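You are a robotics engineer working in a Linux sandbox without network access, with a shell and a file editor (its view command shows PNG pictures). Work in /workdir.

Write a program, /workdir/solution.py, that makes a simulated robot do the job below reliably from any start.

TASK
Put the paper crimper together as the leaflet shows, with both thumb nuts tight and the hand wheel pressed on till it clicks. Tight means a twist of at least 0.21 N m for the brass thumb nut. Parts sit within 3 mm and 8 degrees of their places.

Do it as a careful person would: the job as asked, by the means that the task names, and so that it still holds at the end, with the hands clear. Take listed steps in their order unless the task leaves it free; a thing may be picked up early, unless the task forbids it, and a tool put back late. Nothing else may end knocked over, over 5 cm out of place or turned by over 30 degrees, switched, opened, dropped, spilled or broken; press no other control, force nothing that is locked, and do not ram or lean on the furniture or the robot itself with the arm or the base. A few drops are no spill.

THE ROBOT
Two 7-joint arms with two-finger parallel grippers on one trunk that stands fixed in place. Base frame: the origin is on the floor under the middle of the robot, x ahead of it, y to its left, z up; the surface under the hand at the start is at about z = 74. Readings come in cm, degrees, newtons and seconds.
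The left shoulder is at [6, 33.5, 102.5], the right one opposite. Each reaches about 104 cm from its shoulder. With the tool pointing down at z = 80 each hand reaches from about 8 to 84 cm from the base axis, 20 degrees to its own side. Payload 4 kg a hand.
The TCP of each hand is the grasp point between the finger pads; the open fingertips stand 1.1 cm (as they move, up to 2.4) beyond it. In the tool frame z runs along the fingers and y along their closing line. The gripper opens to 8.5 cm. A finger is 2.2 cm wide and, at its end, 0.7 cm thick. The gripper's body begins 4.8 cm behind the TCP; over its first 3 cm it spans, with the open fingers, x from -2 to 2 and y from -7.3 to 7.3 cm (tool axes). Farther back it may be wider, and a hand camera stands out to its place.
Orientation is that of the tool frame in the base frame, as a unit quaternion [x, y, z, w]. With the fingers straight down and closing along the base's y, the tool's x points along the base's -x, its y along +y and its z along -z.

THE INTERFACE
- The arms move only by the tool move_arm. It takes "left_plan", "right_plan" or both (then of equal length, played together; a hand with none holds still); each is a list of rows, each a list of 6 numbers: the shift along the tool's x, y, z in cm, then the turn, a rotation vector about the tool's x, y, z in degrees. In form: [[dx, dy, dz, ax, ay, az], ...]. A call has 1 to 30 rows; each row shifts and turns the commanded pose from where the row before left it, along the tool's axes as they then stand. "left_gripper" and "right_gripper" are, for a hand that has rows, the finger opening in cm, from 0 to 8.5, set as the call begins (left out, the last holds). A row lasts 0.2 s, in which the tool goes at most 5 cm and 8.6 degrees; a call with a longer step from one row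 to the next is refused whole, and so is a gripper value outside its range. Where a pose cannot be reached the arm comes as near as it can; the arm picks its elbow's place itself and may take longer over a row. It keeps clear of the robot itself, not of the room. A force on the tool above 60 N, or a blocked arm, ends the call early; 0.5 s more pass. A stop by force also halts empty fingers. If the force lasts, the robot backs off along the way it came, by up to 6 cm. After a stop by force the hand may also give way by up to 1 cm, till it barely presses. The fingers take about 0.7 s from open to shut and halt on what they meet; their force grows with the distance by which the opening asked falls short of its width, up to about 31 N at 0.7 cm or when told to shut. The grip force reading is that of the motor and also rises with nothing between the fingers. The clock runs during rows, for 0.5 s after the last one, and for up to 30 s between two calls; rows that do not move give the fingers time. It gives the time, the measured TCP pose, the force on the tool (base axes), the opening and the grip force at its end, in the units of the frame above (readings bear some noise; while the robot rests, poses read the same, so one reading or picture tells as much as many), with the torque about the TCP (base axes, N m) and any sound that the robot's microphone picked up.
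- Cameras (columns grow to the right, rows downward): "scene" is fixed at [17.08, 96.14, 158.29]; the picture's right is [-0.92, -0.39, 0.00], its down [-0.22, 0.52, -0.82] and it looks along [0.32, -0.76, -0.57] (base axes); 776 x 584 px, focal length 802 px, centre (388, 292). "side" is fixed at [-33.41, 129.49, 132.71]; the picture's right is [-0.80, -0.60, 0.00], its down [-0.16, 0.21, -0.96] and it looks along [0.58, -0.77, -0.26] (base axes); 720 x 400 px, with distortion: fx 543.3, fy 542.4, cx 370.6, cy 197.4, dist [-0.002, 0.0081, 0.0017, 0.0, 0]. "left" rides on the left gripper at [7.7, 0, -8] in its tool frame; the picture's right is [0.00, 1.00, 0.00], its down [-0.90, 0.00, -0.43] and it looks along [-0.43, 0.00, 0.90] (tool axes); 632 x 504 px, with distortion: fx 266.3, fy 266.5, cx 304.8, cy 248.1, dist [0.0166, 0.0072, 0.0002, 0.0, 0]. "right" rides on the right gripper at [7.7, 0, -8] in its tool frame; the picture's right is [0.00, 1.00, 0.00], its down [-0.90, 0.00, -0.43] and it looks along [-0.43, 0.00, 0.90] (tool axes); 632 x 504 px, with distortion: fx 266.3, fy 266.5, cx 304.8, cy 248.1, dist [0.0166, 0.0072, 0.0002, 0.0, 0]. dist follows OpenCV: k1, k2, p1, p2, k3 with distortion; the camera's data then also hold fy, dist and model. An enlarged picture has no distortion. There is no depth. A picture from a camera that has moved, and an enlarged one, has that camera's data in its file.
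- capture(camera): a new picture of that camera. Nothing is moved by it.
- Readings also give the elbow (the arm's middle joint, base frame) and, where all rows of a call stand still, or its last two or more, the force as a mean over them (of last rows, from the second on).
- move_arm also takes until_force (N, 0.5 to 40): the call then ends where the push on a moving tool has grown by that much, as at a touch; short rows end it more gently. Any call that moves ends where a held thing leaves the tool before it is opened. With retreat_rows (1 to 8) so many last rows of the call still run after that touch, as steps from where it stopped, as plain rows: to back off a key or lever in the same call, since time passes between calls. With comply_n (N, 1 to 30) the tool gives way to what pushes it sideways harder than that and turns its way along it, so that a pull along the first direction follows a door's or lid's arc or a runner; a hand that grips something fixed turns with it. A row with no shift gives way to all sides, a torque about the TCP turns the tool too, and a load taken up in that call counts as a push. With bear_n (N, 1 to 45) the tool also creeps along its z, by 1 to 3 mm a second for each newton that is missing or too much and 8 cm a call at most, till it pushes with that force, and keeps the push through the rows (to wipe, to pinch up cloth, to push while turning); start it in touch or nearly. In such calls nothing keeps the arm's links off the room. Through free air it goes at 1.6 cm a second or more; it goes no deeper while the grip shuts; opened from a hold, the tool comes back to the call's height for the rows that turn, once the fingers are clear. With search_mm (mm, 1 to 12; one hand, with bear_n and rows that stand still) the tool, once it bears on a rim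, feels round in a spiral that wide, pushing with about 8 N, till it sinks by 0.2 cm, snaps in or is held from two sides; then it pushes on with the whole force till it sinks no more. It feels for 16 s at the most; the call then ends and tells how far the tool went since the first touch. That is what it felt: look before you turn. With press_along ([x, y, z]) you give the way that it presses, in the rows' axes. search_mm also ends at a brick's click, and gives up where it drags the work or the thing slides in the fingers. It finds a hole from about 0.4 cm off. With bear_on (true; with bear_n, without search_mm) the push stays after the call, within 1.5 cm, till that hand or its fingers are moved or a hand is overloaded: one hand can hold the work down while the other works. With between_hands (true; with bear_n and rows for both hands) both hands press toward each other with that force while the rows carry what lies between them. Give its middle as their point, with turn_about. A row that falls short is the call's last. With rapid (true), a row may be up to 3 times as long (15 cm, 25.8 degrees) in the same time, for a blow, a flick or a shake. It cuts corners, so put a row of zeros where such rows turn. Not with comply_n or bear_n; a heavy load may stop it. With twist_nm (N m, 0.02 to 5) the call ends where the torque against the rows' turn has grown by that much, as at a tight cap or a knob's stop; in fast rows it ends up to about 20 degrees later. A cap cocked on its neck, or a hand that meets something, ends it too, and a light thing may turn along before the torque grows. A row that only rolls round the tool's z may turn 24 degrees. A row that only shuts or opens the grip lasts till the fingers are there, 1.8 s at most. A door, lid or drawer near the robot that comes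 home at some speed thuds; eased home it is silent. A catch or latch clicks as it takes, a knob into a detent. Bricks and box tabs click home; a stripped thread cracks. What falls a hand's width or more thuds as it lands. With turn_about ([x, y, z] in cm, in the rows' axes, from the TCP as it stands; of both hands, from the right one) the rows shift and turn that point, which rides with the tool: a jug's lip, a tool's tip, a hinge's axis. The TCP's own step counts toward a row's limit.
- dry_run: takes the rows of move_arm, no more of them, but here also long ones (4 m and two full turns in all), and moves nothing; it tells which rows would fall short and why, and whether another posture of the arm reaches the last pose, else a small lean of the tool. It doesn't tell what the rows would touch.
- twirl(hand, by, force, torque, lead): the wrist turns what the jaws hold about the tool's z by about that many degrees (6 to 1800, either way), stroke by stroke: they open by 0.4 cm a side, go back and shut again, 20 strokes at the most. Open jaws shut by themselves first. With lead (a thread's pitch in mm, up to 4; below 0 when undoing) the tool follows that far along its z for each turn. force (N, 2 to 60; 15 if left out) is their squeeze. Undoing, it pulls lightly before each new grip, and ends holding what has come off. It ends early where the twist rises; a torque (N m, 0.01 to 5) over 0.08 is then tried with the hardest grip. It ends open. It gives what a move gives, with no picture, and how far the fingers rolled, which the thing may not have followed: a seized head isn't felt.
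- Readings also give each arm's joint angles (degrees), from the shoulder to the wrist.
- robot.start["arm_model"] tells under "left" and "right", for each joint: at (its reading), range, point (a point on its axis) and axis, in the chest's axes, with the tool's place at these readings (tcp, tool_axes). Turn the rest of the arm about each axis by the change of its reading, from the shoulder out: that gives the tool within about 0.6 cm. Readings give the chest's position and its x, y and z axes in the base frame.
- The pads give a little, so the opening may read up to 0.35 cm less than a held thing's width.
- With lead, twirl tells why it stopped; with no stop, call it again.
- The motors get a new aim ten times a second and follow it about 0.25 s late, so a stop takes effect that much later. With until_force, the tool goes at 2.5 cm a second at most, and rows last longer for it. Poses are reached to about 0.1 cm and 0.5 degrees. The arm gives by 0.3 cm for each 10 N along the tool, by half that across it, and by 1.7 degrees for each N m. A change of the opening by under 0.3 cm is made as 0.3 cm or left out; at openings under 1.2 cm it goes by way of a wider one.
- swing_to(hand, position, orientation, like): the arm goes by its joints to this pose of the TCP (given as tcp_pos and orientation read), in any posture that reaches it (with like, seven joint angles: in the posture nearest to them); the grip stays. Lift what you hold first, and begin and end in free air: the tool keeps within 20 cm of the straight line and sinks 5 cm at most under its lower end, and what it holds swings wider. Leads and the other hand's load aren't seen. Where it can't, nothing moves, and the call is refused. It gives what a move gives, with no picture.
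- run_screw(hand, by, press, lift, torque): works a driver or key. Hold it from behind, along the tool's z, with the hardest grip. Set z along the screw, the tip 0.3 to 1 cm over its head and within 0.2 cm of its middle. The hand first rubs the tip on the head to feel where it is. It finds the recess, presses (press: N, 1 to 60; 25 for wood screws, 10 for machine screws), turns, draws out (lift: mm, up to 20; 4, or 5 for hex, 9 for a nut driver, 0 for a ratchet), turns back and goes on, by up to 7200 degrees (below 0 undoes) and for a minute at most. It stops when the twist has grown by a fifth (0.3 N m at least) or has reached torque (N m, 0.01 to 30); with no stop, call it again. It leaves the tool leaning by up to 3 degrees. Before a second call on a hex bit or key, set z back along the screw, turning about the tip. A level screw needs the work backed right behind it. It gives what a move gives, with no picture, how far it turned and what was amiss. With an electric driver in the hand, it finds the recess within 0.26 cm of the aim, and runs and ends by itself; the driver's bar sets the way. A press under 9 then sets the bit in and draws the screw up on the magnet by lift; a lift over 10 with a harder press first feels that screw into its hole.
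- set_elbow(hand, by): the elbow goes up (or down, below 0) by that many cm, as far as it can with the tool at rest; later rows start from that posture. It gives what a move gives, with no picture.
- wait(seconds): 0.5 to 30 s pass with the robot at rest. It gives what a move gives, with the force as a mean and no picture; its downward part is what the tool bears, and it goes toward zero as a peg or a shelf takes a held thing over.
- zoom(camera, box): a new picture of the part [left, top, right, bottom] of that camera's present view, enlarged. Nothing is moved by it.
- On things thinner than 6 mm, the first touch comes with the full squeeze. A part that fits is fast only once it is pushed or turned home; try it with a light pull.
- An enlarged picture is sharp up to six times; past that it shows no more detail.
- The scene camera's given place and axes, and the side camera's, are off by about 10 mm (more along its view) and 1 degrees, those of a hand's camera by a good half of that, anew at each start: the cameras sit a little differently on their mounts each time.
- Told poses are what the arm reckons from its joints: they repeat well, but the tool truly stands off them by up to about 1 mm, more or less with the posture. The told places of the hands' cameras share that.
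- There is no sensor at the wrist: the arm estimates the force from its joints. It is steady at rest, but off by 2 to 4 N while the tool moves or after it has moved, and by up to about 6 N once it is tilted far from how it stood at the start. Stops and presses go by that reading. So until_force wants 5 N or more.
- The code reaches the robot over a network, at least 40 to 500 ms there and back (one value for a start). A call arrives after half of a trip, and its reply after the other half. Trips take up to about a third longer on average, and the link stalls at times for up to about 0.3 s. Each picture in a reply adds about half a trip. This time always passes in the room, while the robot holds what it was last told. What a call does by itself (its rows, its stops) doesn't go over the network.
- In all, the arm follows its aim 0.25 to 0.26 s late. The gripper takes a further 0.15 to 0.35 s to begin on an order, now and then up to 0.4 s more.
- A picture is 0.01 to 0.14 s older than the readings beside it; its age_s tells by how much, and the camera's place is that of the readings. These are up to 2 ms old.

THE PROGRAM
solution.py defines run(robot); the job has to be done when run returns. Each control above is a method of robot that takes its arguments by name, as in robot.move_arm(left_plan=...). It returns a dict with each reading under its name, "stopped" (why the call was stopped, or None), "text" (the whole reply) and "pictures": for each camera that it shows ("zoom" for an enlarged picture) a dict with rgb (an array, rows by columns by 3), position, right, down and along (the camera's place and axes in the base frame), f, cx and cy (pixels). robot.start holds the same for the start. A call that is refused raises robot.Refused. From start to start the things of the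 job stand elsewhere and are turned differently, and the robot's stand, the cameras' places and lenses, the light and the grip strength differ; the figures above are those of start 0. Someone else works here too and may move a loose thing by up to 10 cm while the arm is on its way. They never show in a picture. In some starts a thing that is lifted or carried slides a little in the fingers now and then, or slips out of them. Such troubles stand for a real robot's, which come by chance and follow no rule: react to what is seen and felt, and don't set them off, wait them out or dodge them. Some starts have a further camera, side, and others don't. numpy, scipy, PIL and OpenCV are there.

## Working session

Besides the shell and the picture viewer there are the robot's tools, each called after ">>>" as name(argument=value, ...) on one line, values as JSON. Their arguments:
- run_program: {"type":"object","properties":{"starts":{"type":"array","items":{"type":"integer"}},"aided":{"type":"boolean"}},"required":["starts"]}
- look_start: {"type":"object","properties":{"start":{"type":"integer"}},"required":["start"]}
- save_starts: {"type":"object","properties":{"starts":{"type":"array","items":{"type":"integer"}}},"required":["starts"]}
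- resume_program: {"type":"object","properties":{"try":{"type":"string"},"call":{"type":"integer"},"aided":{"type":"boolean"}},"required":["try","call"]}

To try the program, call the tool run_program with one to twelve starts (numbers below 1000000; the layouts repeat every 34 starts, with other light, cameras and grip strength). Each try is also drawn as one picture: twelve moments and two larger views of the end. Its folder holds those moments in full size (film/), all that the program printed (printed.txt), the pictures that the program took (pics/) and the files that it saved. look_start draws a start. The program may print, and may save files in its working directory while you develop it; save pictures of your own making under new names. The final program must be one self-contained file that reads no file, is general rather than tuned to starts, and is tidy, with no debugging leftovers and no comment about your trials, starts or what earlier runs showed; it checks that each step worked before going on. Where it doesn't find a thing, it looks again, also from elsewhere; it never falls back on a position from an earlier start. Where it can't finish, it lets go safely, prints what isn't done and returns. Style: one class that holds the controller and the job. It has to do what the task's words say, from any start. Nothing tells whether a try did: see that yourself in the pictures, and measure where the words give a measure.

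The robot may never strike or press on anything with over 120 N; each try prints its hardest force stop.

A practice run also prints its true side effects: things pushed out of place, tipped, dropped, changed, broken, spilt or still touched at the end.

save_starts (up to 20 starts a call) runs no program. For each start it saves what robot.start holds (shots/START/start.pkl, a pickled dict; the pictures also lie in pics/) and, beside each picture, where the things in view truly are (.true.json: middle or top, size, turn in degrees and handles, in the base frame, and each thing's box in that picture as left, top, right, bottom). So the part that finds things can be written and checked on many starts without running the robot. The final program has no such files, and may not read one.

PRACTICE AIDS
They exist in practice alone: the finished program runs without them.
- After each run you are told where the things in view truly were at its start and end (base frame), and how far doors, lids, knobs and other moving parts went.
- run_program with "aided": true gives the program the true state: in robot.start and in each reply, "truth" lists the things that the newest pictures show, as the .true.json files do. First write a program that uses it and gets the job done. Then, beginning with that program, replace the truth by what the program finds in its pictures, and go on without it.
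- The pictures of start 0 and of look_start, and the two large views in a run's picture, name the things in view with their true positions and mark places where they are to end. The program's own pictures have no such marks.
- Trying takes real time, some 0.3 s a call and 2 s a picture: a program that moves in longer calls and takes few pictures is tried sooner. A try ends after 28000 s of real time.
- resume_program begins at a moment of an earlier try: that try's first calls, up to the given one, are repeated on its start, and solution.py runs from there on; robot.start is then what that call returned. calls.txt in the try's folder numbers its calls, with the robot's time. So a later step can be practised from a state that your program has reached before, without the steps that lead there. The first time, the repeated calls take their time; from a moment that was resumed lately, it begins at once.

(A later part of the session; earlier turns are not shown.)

```bash
cd /workdir && head -c 29000 src/f_job.py
```

```text
# ---------------------------------------------------------------- the job

PLAY, RELEASE, APPROACH, HOVER = 0.45, 0.22, 4.5, 0.8
PITCH, TWIST, LEAST_TWIST = 1.0, 0.33, 0.27
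SEATED, GIVE = 0.6, 0.07
REST = {"left": pointing_down((42, 52, 99), 0), "right": pointing_down((42, -52, 99), 0)}
SURE = dict(frame=0.7, wood=0.8, purple=0.78, teal=0.78, bridge=0.85, wheel=0.85, bearing=0.68, nut=0.85)
LOOKOUTS = [("right", (5, -22), 0), ("left", (5, 22), 0), ("left", (-12, 12), -50), ("right", (-12, -12), 50),
            ("right", (10, -34), -60), ("left", (10, 34), 60), ("left", (14, 4), -70), ("right", (14, -4), 70),
            ("right", (-24, -30), 0), ("left", (-24, 30), 0), ("left", (-26, 0), 0)]


class Crimper:
    """Controls the robot and puts the paper crimper together."""

    def __init__(self, robot):
        self.robot, self.state = robot, robot.start
        self.troubles = (RuntimeError, ValueError, robot.Refused)
        self.aim = {hand: self.tool(hand) for hand in SHOULDER}
        self.correction = {hand: np.eye(4) for hand in SHOULDER}
        self.mat, self.parked, self.heard = {}, set(), ""
        self.frame = self.board = self.held = None
        self.lookouts = LOOKOUTS
        self.parts, self.filled, self.mishaps = [], [], []

    # ------------------------------------------------------------ readings and the model of the scene

    def tool(self, hand):
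        return pose(self.state[hand + "_tcp_pos"], Rotation.from_quat(self.state[hand + "_orientation"]).as_matrix())

    def width(self, hand):
        return float(np.clip(round(self.state[hand + "_grip_width"], 1), 0, 8.5))

    def holding(self):
        return -0.55 < self.state[self.held.hand + "_grip_width"] - self.held.width < 0.3

    def missing(self, kind):
        return COUNTS[kind] - sum(part.kind == kind for part in self.parts + self.filled)

    def vacant(self, seats):
        return [seat for seat in seats if all(seat.name != other.name for other in self.filled)]

    def forget(self, part):
        self.parts = [other for other in self.parts if other is not part]

    def things(self, without=None):
        """The shapes in the scene, with their poses."""
        things = [(FORMS["table"], np.eye(4))]
        if self.frame is not None:
            things += [(FORMS["board"], self.board), (FORMS["frame"], self.frame), (FORMS["leaflet"], self.board @ LEAFLET)]
        things += [(FORMS[seat.kind], self.frame @ seat.T) for seat in self.filled]
        return things + [(FORMS[part.kind], part.T) for part in self.parts if part is not without]

    def world(self, without=None, near=None):
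        """What the hands must keep clear of, or the part of it that is near a place."""
        things = self.things(without)
        planes = [planes for form, T in things for planes in placed(form, T)]
        points = np.concatenate([apply(T, form.skin) for form, T in things])
        if near is not None:
            planes = [body for body in planes if (body @ np.r_[near, 1]).max() < 19]
            points = points[np.linalg.norm(points - near, axis=1) < 19]
        return Record(bodies=hull(planes), points=points)

    def hand_with_load(self, hand):
        shape = gripper(self.width(hand), PLAY)
        if self.held is None or self.held.hand != hand:
            return shape
        form, T = FORMS[self.held.kind], self.held.T
        return Record(points=np.r_[shape.points, apply(T, form.skin[::3])],
                      bodies=hull([solid.planes for solid in shape.solids] + placed(form, T)))

    # ------------------------------------------------------------ moving

    def note(self, reply):
        """Take in the readings of a call, and tell whether it ran to its end."""
        self.state = reply
        self.heard += str(reply.get("heard", ""))
        return not reply["stopped"] and not any("out of reach" in name for name in reply)

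    def send(self, hand, rows, opening=None, **options):
        if opening is not None:
            options[hand + "_gripper"] = float(np.clip(opening, 0, 8.5))
        self.parked.discard(hand)
        return all(self.note(self.robot.move_arm(**{hand + "_plan": rows[first:first + 30]}, **options))
                   for first in range(0, len(rows), 30))

    def play(self, hand, poses, **options):
        """Lead the tool through poses. Rows count from the commanded pose, which is tracked with the readings' help."""
        ran = self.send(hand, rows_through([self.aim[hand], *poses], 3 if self.held else 4.8), **options)
        trust = 0.4 if ran and "bear_n" not in options and gap(poses[-1], self.tool(hand))[0] < 0.35 else 1
        self.aim[hand] = nudged(poses[-1], trust * offset(poses[-1], self.tool(hand)))
        if self.held and self.held.hand == hand and not self.holding():
            raise RuntimeError(f"the {self.held.kind} has left the fingers")
        return ran

    def grip(self, hand, opening):
        self.send(hand, [[0.0] * 6] * 3, opening)

    def reach(self, hand, goal):
        """Go to a pose nearby, and correct until the readings agree."""
        for _ in range(3):
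            self.play(hand, [goal])
            miss, angle = gap(self.tool(hand), goal)
            if miss < 0.1 and angle < 0.4:
                break

    def press(self, hand, way, force, **options):
        """Bear along a direction with a force."""
        along = self.tool(hand)[:3, :3].T @ way
        self.play(hand, [self.aim[hand]] * 6, bear_n=force, press_along=along.tolist(), **options)

    def route(self, hand, goal):
        """The lowest way up, across and down to a pose that leaves room round the hand and its load."""
        start, world, body = self.tool(hand), self.world(), self.hand_with_load(hand)
        roll = posture(hand, start, self.state[hand + "_elbow"])[1]
        spin = posture(hand, goal)[1] - roll + bearing_of(hand, goal) - bearing_of(hand, start)
        for height in max(start[2, 3], goal[2, 3]) + np.arange(0, 21, 2):
            A, B = (shift(z=height - T[2, 3]) @ T for T in (start, goal))
            across = np.array([within_reach(hand, T) for T in [A] + between(A, B, spin)])
            if clearance(body, across, world).min() > 1.5:
                break
        rise, fall = ([within_reach(hand, T) for T in between(*leg)] if gap(*leg)[0] > 0.1 else [] for leg in ((start, A), (B, goal)))
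        return rise + list(across[1:]) + fall

    def raise_elbow(self, hand):
        sag = elbow_sag(hand, self.tool(hand), self.state[hand + "_elbow"])
        if sag > 1:
            self.note(self.robot.set_elbow(hand=hand, by=float(sag)))

    def unwind(self, hand):
        """Bring an arm whose joints have run out of range back to an easy posture, high over the table."""
        self.play(hand, [within_reach(hand, shift(z=max(104 - self.aim[hand][2, 3], 0)) @ self.aim[hand])])
        if self.tool(hand)[2, 3] < 94:
            raise RuntimeError(f"the {hand} arm can't get clear")
        goal = shift(z=5) @ REST[hand]
        self.note(self.robot.swing_to(hand=hand, position=goal[:3, 3].tolist(), like=easy_joints(hand, goal),
                                      orientation=Rotation.from_matrix(goal[:3, :3]).as_quat().tolist()))
        self.aim[hand] = self.tool(hand)

    def follow(self, hand, goal, opening=None):
        """Go to a pose through free air."""
        if opening and clearance(gripper(opening), self.tool(hand)[None], self.world())[0] < 0.3:
            self.back_out(hand)
        self.raise_elbow(hand)
        if not self.play(hand, self.route(hand, goal), opening=opening) and not self.state["stopped"]:
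            if gap(self.tool(hand), goal)[0] > 2:
                self.unwind(hand)
                self.play(hand, self.route(hand, goal), opening=opening)
        if self.state["stopped"] or gap(self.tool(hand), goal)[0] > 2:
            raise RuntimeError(f"the {hand} arm fell short on its way")
        self.raise_elbow(hand)

    def park(self, hand):
        if hand not in self.parked:
            self.follow(hand, REST[hand])
            self.parked.add(hand)

    def travel(self, hand, goal, opening=None):
        """Go to a pose with the other hand out of the way."""
        self.park(OTHER[hand])
        self.follow(hand, goal, opening)

    def back_out(self, hand, opening=None):
        """Open the fingers, if asked to, and draw them straight back."""
        if opening is not None:
            self.held = None
            self.grip(hand, opening)
        self.play(hand, [within_reach(hand, self.aim[hand] @ shift(z=-step)) for step in (0.5, 1.5, 3, APPROACH)])

    # ------------------------------------------------------------ seeing

    def look(self, hand, place, radius, without=None):
        """An enlarged picture of what lies within a radius of a place, and what is known to block it."""
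        camera = self.tool(hand) @ MOUNT @ self.correction[hand]
        local = apply(inverse(camera), place)
        size = PICTURE.size * np.clip(2 * radius / max(local[2], 1) * PICTURE.f / PICTURE.size[1], 0.2, 1)
        corner = np.clip(local[:2] / max(local[2], 1) * PICTURE.f + PICTURE.centre - size / 2, 0, PICTURE.size - size)
        reply = self.robot.zoom(camera=hand, box=[int(v) for v in (*corner, *(corner + size))])
        view = make_view(reply["pictures"]["zoom"], self.correction[hand])
        view.mat = self.mat.setdefault(hand, mat_tint(view))
        view.hand = placed(gripper(self.width(hand)).in_sight, self.tool(hand), 0.1)
        view.on_mat = 0 if self.board is None else mat_mask(view, self.board)
        self.block(view, without)
        return view

    def block(self, view, without=None, frame=True):
        things = [(form, T) for form, T in self.things(without)[2:] if frame or form is not FORMS["frame"]]
        view.blockers = hull(view.hand + [planes for form, T in things for planes in placed(form, T, -0.03)])

    def look_from(self, hand, place, distance, turned, radius, lean=(0, 0, 0)):
        """Look down on a place, the camera turned by so much from the side that is far from the shoulder."""
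        heading = np.degrees(np.arctan2(*(place - SHOULDER[hand])[1::-1])) * (turned != 0) + turned
        self.travel(hand, viewpoint(hand, place, distance, heading, lean), 8.5)
        return self.look(hand, place, radius)

    def sight_frame(self, hand):
        """Search for the frame from high up."""
        places = [(62, 0), (58, 18), (58, -18), (74, 0), (44, 0)] if self.frame is None else [self.frame[:2, 3]] * 2
        for attempt, place in enumerate(places):
            self.mat.pop(hand, None)
            view = self.look_from(hand, np.r_[place, TABLE + 1], 45 - 3 * attempt, 0, 24)
            self.block(view, frame=False)
            for spot in spots("frame", view, hull(view.hand), 2):
                T, sureness = locate("frame", view, spot, None)
                if sureness > SURE["frame"]:
                    return view, T
        raise RuntimeError("the frame is not in sight")

    def measure_frame(self, hand, guess, distance, turned, lean):
        """Look at the whole frame, which is within a few cm of the guess. Gives the view, and its pose or None."""
        view, fits = self.look_from(hand, guess[:3, 3] + 3 * EZ, distance, turned, 15, lean * EY), []
        self.block(view, frame=False)
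        for dx, dy in ((0, 0), (1, 1), (1, -1), (-1, 1), (-1, -1)):
            T = fit(FORMS["frame"], shift(dx, dy) @ guess, [view], (2, 2, 2, 1, 1, 2), 1.5)[0]
            fits.append(fit(FORMS["frame"], T, [view], (2, 2, 2, 1, 1, 2), 0.4))
        T, agreement = max(fits, key=lambda result: result[1])
        return view, T if agreement > 0.65 else None

    def calibrate(self, hand):
        """Find the frame, and from views of it from several sides how the hand's camera truly sits."""
        view, frame = self.sight_frame(hand)
        sightings = [(view.told, inverse(view.camera) @ frame)]
        self.correction[hand], frame = hand_eye(sightings, self.correction[hand], frame)
        for standpoint in ((30, -80, 0), (26, 1, -0.3), (30, 80, 0), (33, 40, -0.15), (33, -40, -0.15)):
            view, T = self.measure_frame(hand, frame, *standpoint)
            if T is not None:
                sightings.append((view.told, inverse(view.camera) @ T))
                self.correction[hand], frame = hand_eye(sightings, self.correction[hand], frame)
            if len(sightings) == 4:
                self.frame = self.board = frame if self.frame is None else nudged(frame, offset(frame, self.frame) / 2)
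                return
        raise RuntimeError("the frame can't be measured")

    def frame_in(self, view):
        """The frame's pose as a close view shows it."""
        self.block(view, frame=False)
        frame, agreement = fit(FORMS["frame"], self.frame, [view], (0.15, 0.15, 0.1, 0.15, 0.15, 0.25), 0.35)
        self.block(view)
        return frame if agreement > 0.5 else self.frame

    def survey(self, hand, place, turned, distance=42):
        """Look down on a place near the frame, and note the parts there that aren't known yet."""
        view = self.look_from(hand, apply(self.board, (*place, 0)), distance, turned, 0.52 * distance)
        for kind in filter(self.missing, COUNTS):
            known = [(form, T) for form, T in self.things() if form is FORMS[kind] or (kind == "bridge" and form is FORMS["frame"])]
            masked = hull(view.hand + [planes for form, T in known for planes in placed(form, T, 0.5)])
            for spot in spots(kind, view, masked, self.missing(kind) + 2):
                if self.missing(kind):
                    guesses, ground = [self.board @ HOLDERS[kind]] if kind in HOLDERS else [], self.world(near=spot)
                    T, sureness = max((locate(kind, view, place, ground, guesses) for place in landings(spot, view.camera[:3, 3], ground)),
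                                      key=lambda result: result[1])
                    if sureness > SURE[kind] and all(gap(T, other)[0] > 1.5 for _, other in self.things()[4:]):
                        self.parts.append(Record(kind=kind, T=T, seat=None))
                        self.block(view)

    def search(self, kinds):
        """Look from one place after another until no part of these kinds is missing."""
        for lookout in self.lookouts:
            if not any(self.missing(kind) for kind in kinds):
                return
            self.survey(*lookout)

    def search_frame(self, kind):
        """Look at the frame from three sides for a part that has fallen onto it."""
        views = [self.look_from(hand, self.frame[:3, 3] + 4 * EZ, 30, turned, 17, lean) for hand, turned, lean in (
            ("left", 1, -0.5 * EX), ("left", 0, -0.5 * EY), ("right", 1, 0.5 * EX))]
        T, sureness = locate_freely(kind, views, self.frame, self.world(near=self.frame[:3, 3]).bodies)
        if sureness > SURE[kind]:
            self.parts.append(Record(kind=kind, T=T, seat=None))

    def look_again(self, hand, part):
        """Measure a loose part from close by; it is forgotten if it isn't there any more."""
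        form, place = FORMS[part.kind], part.T[:3, 3]
        view = self.look(hand, place, form.radius + 2.5, part)
        T, sureness = locate(part.kind, view, place, self.world(part, place), [part.T], 1.2)
        if sureness < SURE[part.kind] - 0.1:
            self.forget(part)
            return False
        part.T = min(T @ SYMMETRIES[part.kind], key=lambda same: gap(same, part.T)[1])
        return True

    def inspect(self, hand, seat):
        """Find a part on the line into its seat. Gives the seat's pose, how far the part is short of it, and how sure that is."""
        form, results = FORMS[seat.kind], []
        view = self.look(hand, apply(self.frame, seat.T[:3, 3]), form.radius + 4)
        maps, blockers = evidence(seat.kind, view, 1.0), view.blockers
        view.hand = view.hand + placed(form, self.frame @ seat.T, 0.3)
        frame = self.frame_in(view)
        view.blockers, home, way = blockers, frame @ seat.T, frame[:3, :3] @ seat.way
        sigmas, yaws = np.r_[0.07 + 0.3 * np.abs(seat.way), 1, 1, 1], (0,)
        if seat.kind == "nut":
            sigmas[5], yaws = 10, (0, 10, 20)
        for short, yaw in product(np.arange(0, seat.entry + 0.3, 0.35), yaws):
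            T, agreement = fit(form, pose(short * way) @ home @ turn(EZ, yaw), [view], sigmas, 0.25)
            results.append((merit(seat.kind, T, agreement, view, maps) - 0.02 * short, (T - home)[:3, 3] @ way))
        sureness, short = max(results)
        return home, short, sureness

    # ------------------------------------------------------------ choosing how to hold and move a part

    @staticmethod
    def easiest(tools, costs, shape, world, sweep):
        """Of a few tool poses, the cheapest that leaves room for the hand, also backed out and along a sweep."""
        best, order = (np.inf, None), np.argsort(costs)[:np.isfinite(costs).sum()]
        for index in [*order[:3], *order[3::len(order) // 10 + 1]]:
            if costs[index] >= best[0]:
                break
            T = tools[index]
            room = clearance(shape, T[None], world)[0]
            if room > 0.1:
                way = [T @ shift(z=-step) for step in (1.5, 3)] + [pose(share * sweep[index]) @ T for share in (0.3, 0.65, 1)]
                room = min(room, clearance(shape, np.array(way), world).min())
                if room > 0.1:
                    best = min(best, (costs[index] + (max(0.45 - room, 0) / 0.3) ** 2, index))
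        return best

    def wariness(self, tools):
        """A cost for tool poses that are like those at which something went wrong."""
        return sum(3 * np.exp(-((tools - T)[..., :3, 3] ** 2).sum(-1) - ((tools - T)[..., :3, :3] ** 2).sum((-1, -2)) / 0.25)
                   for T in self.mishaps)

    def plan(self, part, goals, limit):
        """The cheapest hand and grasp, below a limit, to take a part to one of the goals, or None."""
        options, choices, best, seat = grasps(part.kind), [], None, goals[0].seat
        targets, sweeps, extra = (np.array([getattr(goal, name) for goal in goals]) for name in ("T", "sweep", "cost"))
        picks, puts = part.T @ SYMMETRIES[part.kind][:, None] @ options.poses, targets[:, None] @ options.poses
        raised, lifts = puts.copy(), np.tile(2.5 * EZ, (len(picks), 1))
        raised[..., :3, 3] += sweeps[:, None]
        for hand in ["right"] if seat and seat.kind == "wheel" else SHOULDER:
            pick_costs = np.maximum(strain(hand, picks), strain(hand, picks @ shift(z=-APPROACH))) + self.wariness(picks)
            put_costs = np.maximum(strain(hand, puts), strain(hand, raised))
            if seat and seat.kind == "nut":
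                span, roll, _ = posture(hand, raised)
                put_costs = np.where((puts[..., 2, 2] < -0.9999) & (span < REACH + 2.5),
                                     np.abs(roll) / 200 + (np.maximum(span - 68, 0) / 3) ** 2, np.inf)
            put_costs = put_costs + extra[:, None] + self.wariness(puts)
            bounds = options.costs + pick_costs.min(0) + put_costs.min(0) + 0.15 * (hand in self.parked)
            choices += [(bounds[j], hand, j, pick_costs[:, j], put_costs[:, j]) for j in np.flatnonzero(bounds < limit)]
        here, there = self.world(part, part.T[:3, 3]), self.world(part, targets[:, :3, 3].mean(0))
        for bound, hand, j, pick_costs, put_costs in sorted(choices, key=lambda choice: choice[0]):
            if bound >= limit:
                break
            width = options.widths[j]
            pick_cost, i = self.easiest(picks[:, j], pick_costs, gripper(width, PLAY), here, lifts)
            if i is None:
                continue
            put_cost, k = self.easiest(puts[:, j], put_costs, gripper(width, RELEASE), there, sweeps)
            cost = bound + pick_cost - pick_costs.min() + put_cost - put_costs.min()
            if cost < limit:
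                limit, best = cost, Record(part=part, hand=hand, width=width, goal=goals[k], cost=cost,
                                           grasp=options.poses[j], symmetry=SYMMETRIES[part.kind][i])
        return best

    def seat_goals(self, seats):
        return [Record(T=self.frame @ seat.T @ same, sweep=self.frame[:3, :3] @ seat.way * (seat.entry + HOVER), cost=0,
                       seat=seat, symmetry=same) for seat in seats for same in SYMMETRIES[seat.kind]]

    def table_goals(self, part, progress):
        """Poses for setting a part down on the freest spot before the board: nearer to the right way up, or as near as it is."""
        others = [other.T[:3, 3] for other in self.parts if other is not part] + [np.zeros(3)]
        spot = max(apply(self.board, [(-18, y, 0) for y in (0, -5, 5, -10, 10)]),
                   key=lambda spot: min(np.linalg.norm(others - spot, axis=1).min(), 11))
        now = max(RESTS[part.kind], key=lambda rest: ((rest[0] @ SYMMETRIES[part.kind])[:, 2, :3] @ part.T[2, :3]).max())[2]
        goals = []
        for rest, _, regrasps in RESTS[part.kind]:
            if regrasps < now if progress else regrasps == now:
                angles = [7.5] + [15] * (regrasps == 0) + [60, 67.5, 75] * (progress and part.kind == "bridge")
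                tips = [(EX, 0)] + [(axis, side * angle) for axis in (EX, EY) for side in SIDES for angle in angles]
                for (axis, angle), yaw in product(tips, range(0, 360, 45)):
                    T = pose(spot) @ turn(EZ, yaw) @ turn(axis, angle) @ rest
                    corners = apply(T, FORMS[part.kind].corners)
                    if np.ptp(corners[:, 0]) < 13:
                        goals.append(Record(T=shift(z=TABLE - corners[:, 2].min()) @ T, sweep=3 * EZ, seat=None,
                                            cost=3 * regrasps * progress + min(0.1 * abs(angle), 1 + 0.04 * abs(angle))))
        return goals

    def on_frame(self, part):
        return (np.abs(apply(inverse(self.frame), part.T[:3, 3])[:2]) < (8.5, 11.5)).all()

    def choose(self, seats):
        """The next move: a part straight to a seat, else turned over on the table, else out into the open or out of the way."""
        loose = [part for part in self.parts if part.kind == seats[0].kind]
        neighbours = [other for other in self.parts if other.kind != seats[0].kind and any(
            gap(other.T, part.T)[0] < FORMS[other.kind].radius + FORMS[part.kind].radius + 2 for part in loose)]
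        stages = list(product((list(filter(self.on_frame, loose)), loose), ("seat", "turn", "shift"))) + [(neighbours, "shift")]
        for parts, aim in stages:
            best = None
            for part in parts:
                goals = self.seat_goals([part.seat] if part.seat else seats) if aim == "seat" else self.table_goals(part, aim == "turn")
                best = goals and self.plan(part, goals, best.cost if best else 14 if aim == "seat" else 20) or best
            if best:
                return best
        raise RuntimeError(f"no {seats[0].name} is found within reach")

    # ------------------------------------------------------------ handling a part

    def pick(self, move):
        """Take a part as planned, unless it turns out to lie otherwise."""
        hand, part, planned = move.hand, move.part, move.part.T
        self.travel(hand, part.T @ move.symmetry @ move.grasp @ shift(z=-APPROACH), move.width + 2 * PLAY)
        if not self.look_again(hand, part) or gap(planned, part.T)[0] > 1 or gap(planned, part.T)[1] > 15:
            return
        tool = within_reach(hand, part.T @ move.symmetry @ move.grasp, reach=REACH + 0.3)
        if clearance(gripper(move.width, PLAY), tool[None], self.world(part, tool[:3, 3]))[0] < 0.02:
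            return
        self.reach(hand, within_reach(hand, tool @ shift(z=-3), reach=REACH + 0.3))
        if self.play(hand, [tool @ shift(z=-step) for step in (2, 1, 0.5, 0.25, 0)], until_force=10):
            self.grip(hand, 0)
            self.held = Record(hand=hand, kind=part.kind, width=move.width, T=inverse(move.grasp))
        if self.held is None or not self.holding():
            self.mishaps.append(tool)
            self.back_out(hand, move.width + 2 * PLAY)
            raise RuntimeError(f"the fingers missed the {part.kind}")
        self.forget(part)

    def lift(self, hand):
        self.play(hand, [within_reach(hand, shift(z=step) @ self.aim[hand]) for step in (0.3, 0.8, 1.6, 2.8)])

    def measure_held(self):
        """Measure how the part sits between the fingers. Gives the view, with the part among what blocks it."""
        held, tool = self.held, self.tool(self.held.hand)
        form, pads = FORMS[held.kind], shift(z=fingertip(held.width) - 0.6)
        view = self.look(held.hand, apply(tool, held.T[:3, 3]), form.radius + 4)
        maps = evidence(held.kind, view, 1.0)

        def attempt(slide, sigmas, reach, doubt):
            T, agreement = fit(form, tool @ pads @ slide @ inverse(pads) @ held.T, [view], sigmas, reach, tool[:3, :3])
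            return 0.4 * agreement + 0.6 * scores(outline(form, T, view, view.blockers), maps)[0][0] - doubt, T

        results = [attempt(np.eye(4), (0.1, 0.1, 0.06, 0.3, 0.4, 0.3), 0.3, 0)]
        results += [attempt(shift(x, 0, z) @ turn(EY, angle), (0.5, 0.1, 0.5, 0.5, 8, 0.5), 0.5, 0.03)
                    for x, z, angle in product((0, -0.5, 0.5), (0, 0.5), (0, -10, 10))]
        held.score, T = max(results, key=lambda result: result[0])
        held.T = inverse(tool) @ T
        view.hand = view.hand + placed(form, T, 0.1)
        return view

    def line_up(self, goal):
        """Measure the frame and the held part in one picture. Gives the tool's pose with the part in its seat."""
        seat = self.frame_in(self.measure_held()) @ goal.seat.T
        homes = seat @ SYMMETRIES[self.held.kind] @ inverse(self.held.T)
        return min(homes, key=lambda home: gap(home, self.tool(self.held.hand))[1])

    def insert(self, goal):
        """Slide the held part into its seat, feeling for the way in if it catches."""
        hand, seat, way = self.held.hand, goal.seat, unit(goal.sweep)
        self.travel(hand, within_reach(hand, pose(goal.sweep) @ goal.T @ inverse(self.held.T)))
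        for attempt in range(3):
            home = self.line_up(goal)
            if clearance(gripper(self.held.width), home[None], self.world(near=home[:3, 3]))[0] < 0:
                break

            def path(depths):
                return [within_reach(hand, pose(way * depth) @ home, reach=REACH + 0.3) for depth in depths]

            def short():
                return (self.tool(hand) - home)[:3, 3] @ way - seat.rest

            self.reach(hand, path([seat.entry + 0.4])[0])
            depths = np.r_[np.arange(seat.entry + 0.2, max(seat.entry - 0.65, seat.rest + 0.35), -0.15),
                           np.arange(seat.entry - 1, seat.rest + 0.5, -0.5), seat.rest + np.array([0.3, 0.15, 0, -0.15])]
            for _ in range(2):
                if short() > 0.25:
                    self.play(hand, path(depths[depths < short() + seat.rest]), until_force=10)
            if short() > 0.25:
                self.press(hand, -way, 10, search_mm=2 + attempt)
            home = self.line_up(goal)
            if short() < 0.35 and gap(self.tool(hand), home)[0] < 0.5 + seat.rest and gap(self.tool(hand), home)[1] < 5:
                return
            self.play(hand, [pose(way * rise) @ self.tool(hand) for rise in (0.3, max(seat.entry + HOVER - seat.rest - short(), 0.5))])
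        self.mishaps.append(goal.T @ inverse(self.held.T))
        raise RuntimeError(f"the {seat.name} won't go in")

    def screw_down(self, hand, seat):
        """Run a nut that sits on its stud down onto the bridge, and tighten it."""
        self.held, twist = None, TWIST
        self.grip(hand, 3.5)
        for _ in range(9):
            home, short, sureness = self.inspect(hand, seat)
            if sureness < SURE["nut"] - 0.1:
                break
            place = home[:3, 3] + (np.clip(short, 0, seat.rest) + fingertip(2.7) - 0.45) * EZ
            self.reach(hand, within_reach(hand, pointing_down(place, attitude(self.tool(hand))[0]), place - 2.2 * EZ, REACH + 0.3))
            if self.twirl(hand, 900, torque=twist):
                if self.inspect(hand, seat)[1] < 0.25:
                    return
                self.twirl(hand, -360)
                self.grip(hand, 3.5)
            elif short < 0.15:
                twist = max(twist - 0.03, LEAST_TWIST)
        self.back_out(hand)
        raise RuntimeError(f"the {seat.name} won't tighten")

    def twirl(self, hand, degrees, **options):
        """Turn a nut, and tell whether it has taken the torque asked for."""
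        self.note(self.robot.twirl(hand=hand, by=degrees, lead=PITCH * np.sign(degrees), **options))
        self.aim[hand] = self.tool(hand)
        return "torque asked" in (self.state["stopped"] or "")

    def clicked(self):
        return "snap" in self.heard or "click" in self.heard

    def squeeze(self, force, 
```

```bash
cd /workdir && tail -c +28900 src/f_job.py
```

```text
ed(self):
        return "snap" in self.heard or "click" in self.heard

    def squeeze(self, force, idle):
        """Step both hands along the rollers, so that each comes nearer to pushing toward the other with a force."""
        plans = {}
        for hand, way in (("right", self.frame[:3, 1]), ("left", -self.frame[:3, 1])):
            push = way @ (idle[hand] - self.state[hand + "_wrist_force"])
            step = np.clip(GIVE * (force - push), -0.6, 0.35) * way @ self.tool(hand)[:3, :3]
            plans[hand + "_plan"] = [[*step.tolist(), 0.0, 0.0, 0.0], [0.0] * 6, [0.0] * 6]
        self.note(self.robot.move_arm(**plans))
        self.aim = {hand: self.tool(hand) for hand in SHOULDER}

    def press_home(self, goal):
        """Push the wheel along its shaft till it clicks, the left fingertips pushing back on the far bearing block."""
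        way, tip = self.frame[:3, 1], apply(self.frame, (0, 9.35, 7.9))
        backing = within_reach("left", pointing_down(tip, 90, -0.35 * EX) @ shift(1.1, 0, -fingertip(0)), tip, 71)
        self.follow("left", pose(2.5 * way) @ backing, 0)
        self.play("left", [pose(step * way) @ backing for step in (1.5, 0.8, 0.4, 0.2, 0)], until_force=7)
        idle = {hand: np.array(self.state[hand + "_wrist_force"]) for hand in SHOULDER}
        for force in np.r_[3, 3, 6:37:3]:
            if not self.clicked():
                self.squeeze(force, idle)
        for force in (20, 14, 8, 3, 0, 0):
            self.squeeze(force, idle)
        self.play("left", [pose(step * way) @ self.tool("left") for step in (1, 4)])
        self.park("left")
        if not self.clicked():
            raise RuntimeError("the hand wheel didn't click")
        # The push has shifted the roller within its play; drawing it back to the middle also tries the wheel's hold.
        for _ in range(3):
            excess = np.clip(way @ (self.tool("right") - self.line_up(goal))[:3, 3], -0.3, 0.3)
            if abs(excess) < 0.07:
                break
            self.play("right", [pose(-share * excess * way) @ self.aim["right"] for share in (0.5, 1)], until_force=10)

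    def set_aside(self, goal):
        """Set the held part down on the table, and note where it has come to lie."""
        held = self.held
        self.travel(held.hand, pose(goal.sweep) @ goal.T @ inverse(held.T))
        self.measure_held()
        home = self.tool(held.hand)
        home[2, 3] += TABLE - apply(home @ held.T, FORMS[held.kind].corners)[:, 2].min()
        self.play(held.hand, [shift(z=z) @ home for z in (1.5, 1, 0.7, 0.5, 0.35, 0.2, 0.1, 0, -0.1)], until_force=7)
        self.back_out(held.hand, held.width + 2 * PLAY)
        self.parts.append(Record(kind=held.kind, T=home @ held.T, seat=None))
        self.look_again(held.hand, self.parts[-1])

    def move_part(self, seats):
        """Bring one part into one of the seats, or a step nearer to that."""
        self.search([seats[0].kind])
        move = self.choose(seats)
        hand, seat = move.hand, move.goal.seat
        self.pick(move)
        if self.held is None:
            return
        if seat is None:
            self.lift(hand)
            self.set_aside(move.goal)
            return
        if not (move.part.seat and seat.rest):
            self.lift(hand)
            self.insert(move.goal)
        if seat.kind == "nut":
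            self.screw_down(hand, seat)
        if seat.kind == "wheel":
            self.press_home(move.goal)
        self.back_out(hand, max(move.width + 2 * RELEASE, self.width(hand)))
        _, short, sureness = self.inspect(hand, seat)
        if (short > 0.3 or sureness < SEATED) and not (seat.kind == "wheel" and self.clicked()):
            raise RuntimeError(f"the {seat.name} doesn't sit in its place")
        self.filled.append(seat)

    # ------------------------------------------------------------ mishaps

    def let_go(self):
        """Put down what is still held, or leave it where it sits in the frame, and draw the hands back."""
        held, self.held = self.held, self.held if self.held and self.holding() else None
        if held:
            part = Record(kind=held.kind, T=self.tool(held.hand) @ held.T)
            place = apply(inverse(self.board), part.T[:3, 3])
            self.lookouts = [(hand, place[:2], turned, 32) for hand, turned in ((held.hand, 0), (OTHER[held.hand], 1))] + LOOKOUTS
            if self.held is None:
                self.back_out(held.hand)
            elif any(seat.kind == held.kind and gap(part.T, self.frame @ seat.T)[0] < seat.entry - 0.3 for step in STEPS for seat in step):
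                self.back_out(held.hand, held.width + 2 * RELEASE)
            else:
                goals = self.table_goals(part, False)
                self.set_aside(min(goals, key=lambda goal: goal.cost + strain(held.hand, goal.T @ inverse(held.T))))

    def recover(self, seats):
        """After a mishap: look afresh at the frame, at the seats of this step and at the loose parts."""
        self.let_go()
        self.parts = []
        for seat in self.vacant(seats):
            hand = "left" if seat.T[1, 3] > 0 else "right"
            frame = self.measure_frame(hand, self.frame, 26, 1, -0.3)[1]
            if frame is not None and (gap(frame, self.frame)[0] > 0.3 or gap(frame, self.frame)[1] > 1):
                self.frame = frame
            home, short, sureness = self.inspect(hand, seat)
            if seat.kind == "wheel" and self.clicked() or sureness > SURE[seat.kind] and short < 0.25 and not seat.rest:
                self.filled.append(seat)
            elif sureness > SURE[seat.kind]:
                self.parts.append(Record(kind=seat.kind, T=pose(short * self.frame[:3, :3] @ seat.way) @ home, seat=seat))
        if self.vacant(seats) and not self.parts:
            self.search_frame(seats[0].kind)
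        self.search(COUNTS)

    # ------------------------------------------------------------ the job as a whole

    def fit_parts(self, seats):
        """Fill the seats of one step of the leaflet, and tell whether that worked."""
        self.heard, upset = "", False
        for _ in range(12 * len(seats)):
            try:
                if upset:
                    self.recover(seats)
                if not self.vacant(seats):
                    break
                self.move_part(self.vacant(seats))
                upset = False
            except self.troubles as trouble:
                print("Looking again, because", trouble)
                upset = True
        return not self.vacant(seats)

    def prepare(self):
        for hand, place, turned in LOOKOUTS[:2]:
            self.calibrate(hand)
            self.survey(hand, place, turned)
        self.search(COUNTS)

    def persist(self, action, *arguments):
        """Try an action up to three times, and tell whether it went through."""
        for _ in range(3):
            try:
                action(*arguments)
                return True
            except self.troubles as trouble:
                print("Trying again, because", trouble)
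        return False

    def run(self):
        if self.persist(self.prepare):
            for seats in STEPS:
                if not self.fit_parts(seats):
                    self.persist(self.let_go)
                    break
        for hand in SHOULDER:
            self.persist(self.park, hand)
        undone = [seat.name for seats in STEPS for seat in self.vacant(seats)]
        print("Not fitted: " + ", ".join(undone) if undone else "The crimper is put together.")


def run(robot):
    Crimper(robot).run()
```

```bash
cd /workdir && cat harness.py build.py ed.py dev.py; cat t18.py t20.py t15.py
```

```text
# ======== development harness
import pickle, base64, time, traceback
from PIL import Image
np.set_printoptions(precision=2, suppress=True, linewidth=200)
LOG = open("log.txt", "w")
def log(*a): print(*a, file=LOG, flush=True)
def ypr(T): return np.r_[T[:3,3],Rotation.from_matrix(T[:3,:3]).as_euler('xyz',degrees=True)]
def tw(A,B): return offset(A,B)*np.repeat([1,180/np.pi],3)
class Proxy:
    def __init__(s, robot, n=0): s.r, s.n, s.start, s.Refused = robot, n, robot.start, robot.Refused
    def __getattr__(s, name):
        def call(**k):
            s.n += 1
            try: r = getattr(s.r, name)(**k)
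            except s.r.Refused as e:
                log(f"  #{s.n} {name} REFUSED {e}"); raise
            h = k.get("hand") or ("left" if "left_plan" in k else "right")
            if name not in ("zoom", "capture"):
                o = {a: (len(b) if a.endswith("plan") else np.round(b, 2).tolist() if not isinstance(b, str) else b) for a, b in k.items()}
                extra = {a: b for a, b in r.items() if not a.startswith(("left_", "right_", "chest", "stopped")) and "joints allow" not in a and a not in ("text", "pictures", "clock", "stopped", "truth")}
                log(f"  #{s.n} t{r.get('clock')} {name.replace('move_arm','')} {' '.join(f'{a}={b}' for a,b in o.items()).replace('left_','l').replace('right_','r')} p{r.get(h+'_tcp_pos')} F{r.get(h+'_wrist_force')} M{r.get(h+'_torque')} w{r.get(h+'_grip_width')} g{r.get(h+'_finger_force')}", (r.get("stopped") or "").replace("the force on the tool changed by as much as was asked; the commanded pose now lies on the row's line, as far along as the tool got","FORCE"), extra or "")
            s.last = r
            return r
        return call
def draw(view, items):
    im = view.rgb.astype(np.uint8).copy()
    for form, T, bl in items:
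        s = outline(form, T, view, bl)
        if len(s.points) < 1: continue
        miss, cl, _ = match_edges(view, s, 0.06)
        ok = (np.abs(miss) < np.maximum(1.2, 0.05 * s.scale)) & (cl > .25)
        for p, o in zip(s.pixels, ok): cv2.circle(im, tuple(np.round(p * 16).astype(int)), 20, (0,255,0) if o else (255,0,0), -1, cv2.LINE_AA, 4)
    return im
SEATS = {s.name: s for st in STEPS for s in st}
class Dev(Crimper):
    def snap(s):
        d = {k: v for k, v in s.__dict__.items() if k not in ("robot", "state", "view", "troubles") and k[0] != "_"}
        return pickle.dumps(d)
    def save(s, tag, items):
        im = draw(s.view, items); cv2.putText(im, f"{s.robot.n} {tag}", (5, 20), 0, 0.7, (255, 255, 0), 2)
        Image.fromarray(im).save(f"ov_{s.robot.n:04d}_{tag.split()[0]}.jpg", quality=85)
    def look(s, hand, *a, **k):
        s.view = super().look(hand, *a, **k)
        open(f"look_{s.robot.n:04d}.pkl", "wb").write(pickle.dumps((s.snap(), {k: v for k, v in s.state.items() if k.startswith(("left_", "right_"))}, hand, a, k)))
        if s.robot.last.get("truth"): pickle.dump(s.robot.last["truth"], open(f"truth_{s.robot.n:04d}.pkl", "wb"))
        return s.view
    def survey(s, *a):
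        super().survey(*a); log("survey", a, {k: s.missing(k) for k in COUNTS if s.missing(k)})
        s.save("survey", [(FORMS[p.kind], p.T, None) for p in s.parts])
    def search_frame(s, kind):
        t = time.process_time(); super().search_frame(kind)
        log(f"#{s.robot.n} search_frame {kind}", [np.round(ypr(inverse(s.frame) @ p.T), 1).tolist() for p in s.parts], f"{time.process_time()-t:.0f}s")
        s.save("frame", [(FORMS[p.kind], p.T, s.view.blockers) for p in s.parts])
    def look_again(s, hand, part, *a, **k):
        old = part.T; r = super().look_again(hand, part, *a, **k)
        log(f"#{s.robot.n} look_again", part.kind, r, ypr(part.T), "moved", tw(old, part.T))
        s.save(f"again {part.kind} {r}", [(FORMS[part.kind], part.T, s.view.blockers)]); return r
    def move_part(s, *a):
        s._tight = False; open(f"state_{s.robot.n:04d}.pkl", "wb").write(s.snap()); return super().move_part(*a)
    def choose(s, *a, **k):
        t = time.process_time(); m = super().choose(*a, **k)
        if m:
            G = m.part.T @ m.symmetry @ m.grasp; P = m.goal.T @ m.grasp
            f = lambda T: '%.0f/%.0f/%.0f l%.0f' % (*posture(m.hand, T), np.degrees(np.arccos(min(1, -T[2, 2]))))
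            log(f"#{s.robot.n} CHOOSE {m.goal.seat.name if m.goal.seat else 'TABLE ' + m.part.kind} {m.hand} c{m.cost:.1f} w{m.width} pick {f(G)} put {f(P)} tcp {m.grasp[:3,3]} cam {P[:2,0]} {time.process_time()-t:.1f}s")
        return m
    def measure_held(s):
        old = s.held.T; v = super().measure_held(); h = s.held
        log(f"#{s.robot.n} held {h.kind} score {h.score:.2f} moved", tw(old, h.T))
        s._ov = (FORMS[h.kind], s.tool(h.hand) @ h.T, v.blockers); s.save(f"held {h.kind}", [s._ov]); return v
    def frame_in(s, view):
        s._F = super().frame_in(view); return s._F
    def line_up(s, goal):
        r = super().line_up(goal); s.block(s.view, frame=False)
        log(f"#{s.robot.n} line_up frame", tw(s.frame, s._F), "home", ypr(r), "off", tw(r, s.tool(s.held.hand)))
        s.save(f"held {s.held.kind}", [s._ov, (FORMS["frame"], s._F, s.view.blockers)]); return r
    def inspect(s, hand, seat):
        r = super().inspect(hand, seat); log(f"#{s.robot.n} inspect {seat.name} short {r[1]:.2f} sure {r[2]:.2f} frame", tw(s.frame, s._F))
        s.save(f"inspect {seat.kind} {r[1]:.2f}", [(FORMS[seat.kind], pose(r[1] * seat.way) @ r[0], s.view.blockers)])
        return (r[0], 0, r[2]) if FAST and getattr(s, "_tight", 0) and seat.kind == "nut" else r
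    def recover(s, *a):
        open(f"state_{s.robot.n:04d}.pkl", "wb").write(s.snap())
        s._n = s._n + 1 if getattr(s, "_f", -1) == len(s.filled) else 1; s._f = len(s.filled)
        if s._n > 4: raise KeyError("dev: too many troubles")
        super().recover(*a); log("  found", [(p.kind, np.round(ypr(inverse(s.frame) @ p.T), 1).tolist(), bool(p.seat)) for p in s.parts if p.kind == a[0][0].kind])
    def follow(s, hand, goal, opening=None):
        if s.held and s.held.hand == hand and getattr(s, "_f", -1) != len(s.filled) and (LAST > 50 or s.on_frame(Record(T=goal)) or s.held.kind == "wheel") and RNG.random() < DROP:
            rows = rows_through([s.aim[hand], *s.route(hand, goal)], 3); k = int(RNG.integers(max(0, len(rows) - LAST), len(rows) + 1))
            if k: s.send(hand, rows[:k])
            s.send(hand, (rows[k:] + [[0.0] * 6] * 3)[:3], s.held.width + 1.2); s.send(hand, [[0.0] * 6], 0); s.aim[hand] = s.tool(hand)
            raise RuntimeError(f"dev drop {s.held.kind} {k}/{len(rows)} at {np.round(apply(inverse(s.frame), s.tool(hand)[:3, 3]))}")
        return super().follow(hand, goal, opening)
    def twirl(s, hand, degrees, **k):
        if FAST: super().twirl(hand, 300, **k); s._tight = True; return True
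        return super().twirl(hand, degrees, **k)
    def prepare(s):
        if s.frame is None:
            super().prepare(); log("frame", ypr(s.frame), [ypr(c) for c in s.correction.values()])
DROP, FAST, LAST, _print = 0, False, 99, print
def print(*a, **k):
    if "file" in k: return _print(*a, **k)
    log("PRINT", *a); _print(*[str(x).replace("Looking again, because", "T:") for x in a])
def run(robot):
    global RNG
    RNG = np.random.default_rng(int(np.asarray(robot.start["pictures"]["scene"]["rgb"], int).sum()) if "scene" in robot.start.get("pictures", {}) else 1)
    job = Dev(Proxy(robot, RESUME_CALL))
    if RESUME:
        job.__dict__.update(pickle.loads(base64.b64decode(RESUME)))
    try:
        job.run()
    except Exception:
        print(traceback.format_exc()[-260:]); log(traceback.format_exc())
    print("calls", job.robot.n, "clock", job.state["clock"], "done", len(job.filled))
import sys,glob,base64
src=''.join(open(f).read() for f in sorted(glob.glob('/workdir/src/*.py')))
a=sys.argv[1:]
if a[:1]!=['final']:
    src+=open('/workdir/harness.py').read()
    if len(a)>=2 and a[0]!='-':
        st=open(glob.glob(f'/workdir/runs/{a[0]}*/state_{int(a[1]):04d}.pkl')[0],'rb').read()
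        src+=f"RESUME_CALL, RESUME = {a[1]}, {base64.b64encode(st)!r}\n"
    else: src+="RESUME_CALL, RESUME = 0, None\n"
    if len(a)>2: src+=a[2]+"\n"
compile(src,'s','exec'); open('/workdir/solution.py','w').write(src)
R,D,F,J,V,G='src/c_robot.py','src/d_parts.py','src/e_find.py','src/f_job.py','src/b_vision.py','src/a_geom.py'
def sub(f,a,b,n=1):
    s=open(f).read(); assert s.count(a)>=1,(f,a); open(f,'w').write(s.replace(a,b) if n==0 else s.replace(a,b,n))
def between(f,a,b,new):
    s=open(f).read(); i=s.index(a); j=s.index(b,i); open(f,'w').write(s[:i]+new+s[j:])
import sys,pickle,glob,json,os
import numpy as np
np.set_printoptions(precision=3,suppress=True,linewidth=200)
from PIL import Image
for _f in sorted(glob.glob('/workdir/src/*.py')): exec(compile(open(_f).read(),_f,'exec'))
def draw(view,items,scale=1):
    im=view.rgb.astype(np.uint8); im=cv2.resize(im,None,fx=scale,fy=scale,interpolation=cv2.INTER_CUBIC) if scale!=1 else im
    for it in items:
        s=outline(it[0],it[1],view,it[2] if len(it)>2 else None)
        if len(s.points)<1: continue
        miss,cl,_=match_edges(view,s,0.06)
        ok=(np.abs(miss)<np.maximum(1.2,0.05*s.scale))&(cl>.25)
        for p,o in zip(s.pixels,ok): cv2.circle(im,tuple(np.round(((p+.5)*scale-.5)*16).astype(int)),20,(0,255,0) if o else (255,0,0),-1,cv2.LINE_AA,4)
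    return im
def sheet(ims,out,cols=2,scale=1):
    ims=[cv2.resize(i,None,fx=scale,fy=scale,interpolation=cv2.INTER_AREA) if scale!=1 else i for i in ims]
    h=max(i.shape[0] for i in ims);w=max(i.shape[1] for i in ims)
    M=np.zeros((h*((len(ims)+cols-1)//cols),w*cols,3),np.uint8)
    for k,i in enumerate(ims): M[h*(k//cols):h*(k//cols)+i.shape[0],w*(k%cols):w*(k%cols)+i.shape[1]]=i
    Image.fromarray(M).save(out)
def ypr(T): return np.r_[T[:3,3],Rotation.from_matrix(T[:3,:3]).as_euler('xyz',degrees=True)]
def escore(form,T,view,bl=None):
    s=outline(form,T,view,bl)
    if len(s.points)<3: return np.zeros(0)
    g=np.linalg.norm(sample(view.smooth,s.pixels+s.normals)-sample(view.smooth,s.pixels-s.normals),axis=1)
    return np.sqrt(g)
def tune(make,D,free,views,Ts,rounds=4,span=0.25,sig=(1,1,1,5,5,5)):
    for it in range(rounds):
        F=make(D)
        for i,v in enumerate(views): Ts[i],q=fit(F,Ts[i],[(v,None)],sig,0.3 if it<2 else .15)
        for k in free:
            xs=D[k]+np.linspace(-1,1,13)*span*(0.3 if k[0]=='r' else 1)
            sc=[]
            for x in xs:
                F=make({**D,k:x}); sc.append(np.concatenate([escore(F,T,v) for v,T in zip(views,Ts)]).mean())
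            sc=np.convolve(np.pad(sc,1,'edge'),[.25,.5,.25],'valid'); D[k]=round(float(xs[np.argmax(sc)]),3)
        span*=0.6
        print(it,D,flush=True)
    F=make(D)
    for i,v in enumerate(views):
        Ts[i],q=fit(F,Ts[i],[(v,None)],sig,.15); print(ypr(Ts[i]),round(q,2))
    return F
def loadpic(path,corr=np.eye(4)):
    c=json.load(open(path[:-4]+'.json')); c['rgb']=np.array(Image.open(path).convert('RGB')); return make_view(c,corr)
class FakeRobot:
    Refused=KeyError
    def __init__(s,start,pic): s.start,s.pic=start,pic
    def zoom(s,**k): return {'pictures':{'zoom':s.pic}}
def rundir(r): return r if '/' in r else glob.glob(f'/workdir/runs/{r}*')[0]
def load_look(r,n):
    d=rundir(r); looks=sorted(glob.glob(d+'/look_*.pkl')); pics=sorted(glob.glob(d+'/pics/*_zoom.png'),key=lambda f:int(os.path.basename(f).split('_')[0]))[-len(looks):]
    i=looks.index(f'{d}/look_{n:04d}.pkl'); snap,state,hand,a,k=pickle.load(open(looks[i],'rb'))
    c=json.load(open(pics[i][:-4]+'.json')); c['rgb']=np.array(Image.open(pics[i]).convert('RGB'))
    job=Crimper(FakeRobot(state,c)); job.__dict__.update({k:v for k,v in pickle.loads(snap).items() if k[0]!='_'})
    a=[next((p for p in job.parts if np.allclose(p.T,x.T)),None) if isinstance(x,Record) else x for x in a]
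    job.args=a
    return job,hand,job.look(hand,*a,**k)
from dev import *
import re
def truth_at(d,n,kind,F):
    out={}
    for f in sorted(glob.glob(d+'/truth_*.pkl')):
        if n-9<=int(f[-8:-4])<=n:
            t=pickle.load(open(f,'rb'))
            for o in (t['things'] if isinstance(t,dict) else t):
                if kind in o['name']:
                    p=apply(inverse(F),o['centre'])
                    if (np.abs(p[:2])<17).all(): out[tuple(np.round(p,1).tolist())]=(round(o['yaw']),o.get('tilt'))
    return out
def events(run):
    for d in sorted(glob.glob(f'runs/{run}*')):
        last=None
        for m in re.finditer(r'#(\d+) search_frame (\w+) (.*)',open(d+'/log.txt').read()):
            n=int(m[1]); snap=pickle.loads(pickle.load(open(f'{d}/look_{n:04d}.pkl','rb'))[0])
            tr=truth_at(d,n,m[2],snap['frame'])
            tr={k:v for k,v in tr.items() if all(np.linalg.norm(s.T[:3,3]-k)>0.5 for s in snap['filled'])}
            key=[np.round(k).tolist() for k in tr]
            if key!=last or not key: yield d,n,m[2],m[3],tr
            last=key
if __name__=='__main__':
    for d,n,kind,res,tr in events(sys.argv[1]): print(d[5:],n,kind,res,'TRUE',tr)
def views3(d,n):
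    ns=[int(f[-8:-4]) for f in sorted(glob.glob(d+'/look_*.pkl'))]; i=ns.index(n); out=[load_look(d,k) for k in ns[i-2:i+1]]
    return out[-1][0],[o[2] for o in out]
from t18 import *
# sureness of every survey candidate, against the truth
import dev
from multiprocessing import Pool
def one(a):
    d,n=a; job,hand,view=load_look(d,n); out=[]
    tr=[]
    for f in sorted(glob.glob(d+'/truth_*.pkl')):
        if abs(int(f[-8:-4])-n)<=0: tr+=pickle.load(open(f,'rb'))
    job.parts=[]; job.block(view)
    for kind in ('bearing','nut','wood'):
        if not job.missing(kind): continue
        known=[(form,T) for form,T in job.things() if form is FORMS[kind]]
        masked=hull(view.hand+[p for form,T in known for p in placed(form,T,0.5)])
        for spot in spots(kind,view,masked,job.missing(kind)+2):
            ground=job.world(near=spot)
            T,s=max((locate(kind,view,p,ground,[]) for p in landings(spot,view.camera[:3,3],ground)),key=lambda r:r[1])
            e=min([np.linalg.norm(T[:3,3]-o['centre']) for o in tr if kind in o['name']]+[9])
            out.append((d[5:],n,kind,round(s,2),round(e,1),np.round(apply(inverse(job.frame),T[:3,3]),1).tolist()))
    return out
jobs=[]
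for s in (38,41,43,37,40):
    d=f'runs/018_start{s}'; ns=sorted(int(os.path.basename(x)[3:7]) for x in glob.glob(d+'/ov_*_survey.jpg')); jobs+=[(d,n) for n in ns[2:26:1]]
with Pool(2) as p: R=sum(p.map(one,jobs),[])
pickle.dump(R,open('/tmp/cand.pkl','wb'))
for kind in ('bearing','nut','wood'):
    t=np.array([r[3] for r in R if r[2]==kind and r[4]<0.8]); print(kind,'true',len(t),np.percentile(t,[0,2,5,10,25,50]))
    print('  false',sorted([(r[3],r[4],r[5]) for r in R if r[2]==kind and r[4]>=0.8 and r[3]>SURE[kind]-0.05],reverse=True)[:28])
from t13 import *
rng=np.random.default_rng(int(sys.argv[1]))
def job(F):
    c=Crimper(Record(start={h+k:v for h in SHOULDER for k,v in (('_tcp_pos',[0,0,0]),('_orientation',[0,1,0,0]))})); c.frame=c.board=F; return c
kinds=sys.argv[3:] or list(COUNTS)
for n in range(int(sys.argv[2])):
  for kind in kinds:
    for ri,(rest,_,_) in enumerate(RESTS[kind]):
        c=job(shift(rng.choice([54.5,59.5,64.5,69.5]),rng.choice([-6.5,1,8.5]),74.9))
        steps=[i for i,s in enumerate(STEPS) if s[0].kind==kind]; st=rng.choice(steps)
        c.filled=[s for S in STEPS[:st] for s in S]; seats=[STEPS[st][rng.integers(len(STEPS[st]))]]; c.filled+=[s for s in STEPS[st] if s is not seats[0]]
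        W=c.world()
        while True:
            p=apply(c.frame,(rng.uniform(-20,16),rng.uniform(-38,38),0)); T=pose(p)@turn(EZ,rng.uniform(0,360))@rest
            lev=floor_under(W.bodies,p); T[2,3]+=lev-apply(T,FORMS[kind].corners)[:,2].min()
            if lev<76.5 and unrest(FORMS[kind],T,W)<0.01 and distance(hull(placed(FORMS[kind],T)),W.points).min()>-0.05: break
        c.parts=[Record(kind=kind,T=T,seat=None)]; out=[]; t=time.time(); ok=False
        for _ in range(5):
            try: m=c.choose(seats)
            except RuntimeError as e: out.append('NONE'); break
            out.append(f"{'S' if m.goal.seat else 'T'}{m.hand[0]}{m.cost:.0f}")
            if m.goal.seat: ok=True; break
            G=m.goal.T; G=nudged(G,np.r_[0,0,0,np.cross(upright_axis(G) if kind!='bridge' else G[:3,2]*np.sign(G[2,2]),EZ)])
            for _ in range(3): G=nudged(G,np.r_[0,0,0,np.cross(upright_axis(G) if kind!='bridge' else G[:3,2]*np.sign(G[2,2]),EZ)])
            G[2,3]+=74-apply(G,FORMS[kind].corners)[:,2].min(); m.part.T=G
        print('ok  ' if ok else 'FAIL',kind,ri,seats[0].name[:11],c.frame[:2,3],np.round(p[:2]-c.frame[:2,3]),round(ypr(T)[5]),*out,f'{time.time()-t:.0f}s',flush=True)
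```

```bash
cd /workdir && grep -n "won't go in\|doesn't sit\|fell short\|missed" runs/01[278]*/log.txt | sed 's/PRINT Looking again, because//' | head -60
```

```text
runs/017_start11/log.txt:164: the upper left bearing block won't go in
runs/017_start13/log.txt:37: the right arm fell short on its way: None
runs/017_start13/log.txt:425:    raise RuntimeError(f"the {hand} arm fell short on its way: {self.state['stopped']}")
runs/017_start13/log.txt:426:RuntimeError: the right arm fell short on its way: None
runs/017_start13/log.txt:442:    raise RuntimeError(f"the {hand} arm fell short on its way: {self.state['stopped']}")
runs/017_start13/log.txt:443:RuntimeError: the right arm fell short on its way: None
runs/017_start14/log.txt:170: the lower right bearing block won't go in
runs/017_start14/log.txt:174: the left arm fell short on its way: None
runs/017_start14/log.txt:176: the left arm fell short on its way: None
runs/017_start14/log.txt:178: the left arm fell short on its way: None
runs/017_start4/log.txt:254: the upper right bearing block won't go in
runs/017_start9/log.txt:151: the lower right bearing block won't go in
runs/018_start35/log.txt:182: the lower right bearing block won't go in
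runs/018_start37/log.txt:298: the fingers missed the bearing
runs/018_start38/log.txt:75: the left arm fell short on its way
runs/018_start41/log.txt:239: the purple roller won't go in
runs/018_start43/log.txt:135: the lower right bearing block won't go in
runs/018_start43/log.txt:374: the upper right bearing block won't go in
runs/018_start45/log.txt:49: the left arm fell short on its way
runs/018_start45/log.txt:52: the left arm fell short on its way
runs/018_start45/log.txt:55: the left arm fell short on its way
runs/018_start45/log.txt:58: the left arm fell short on its way
```

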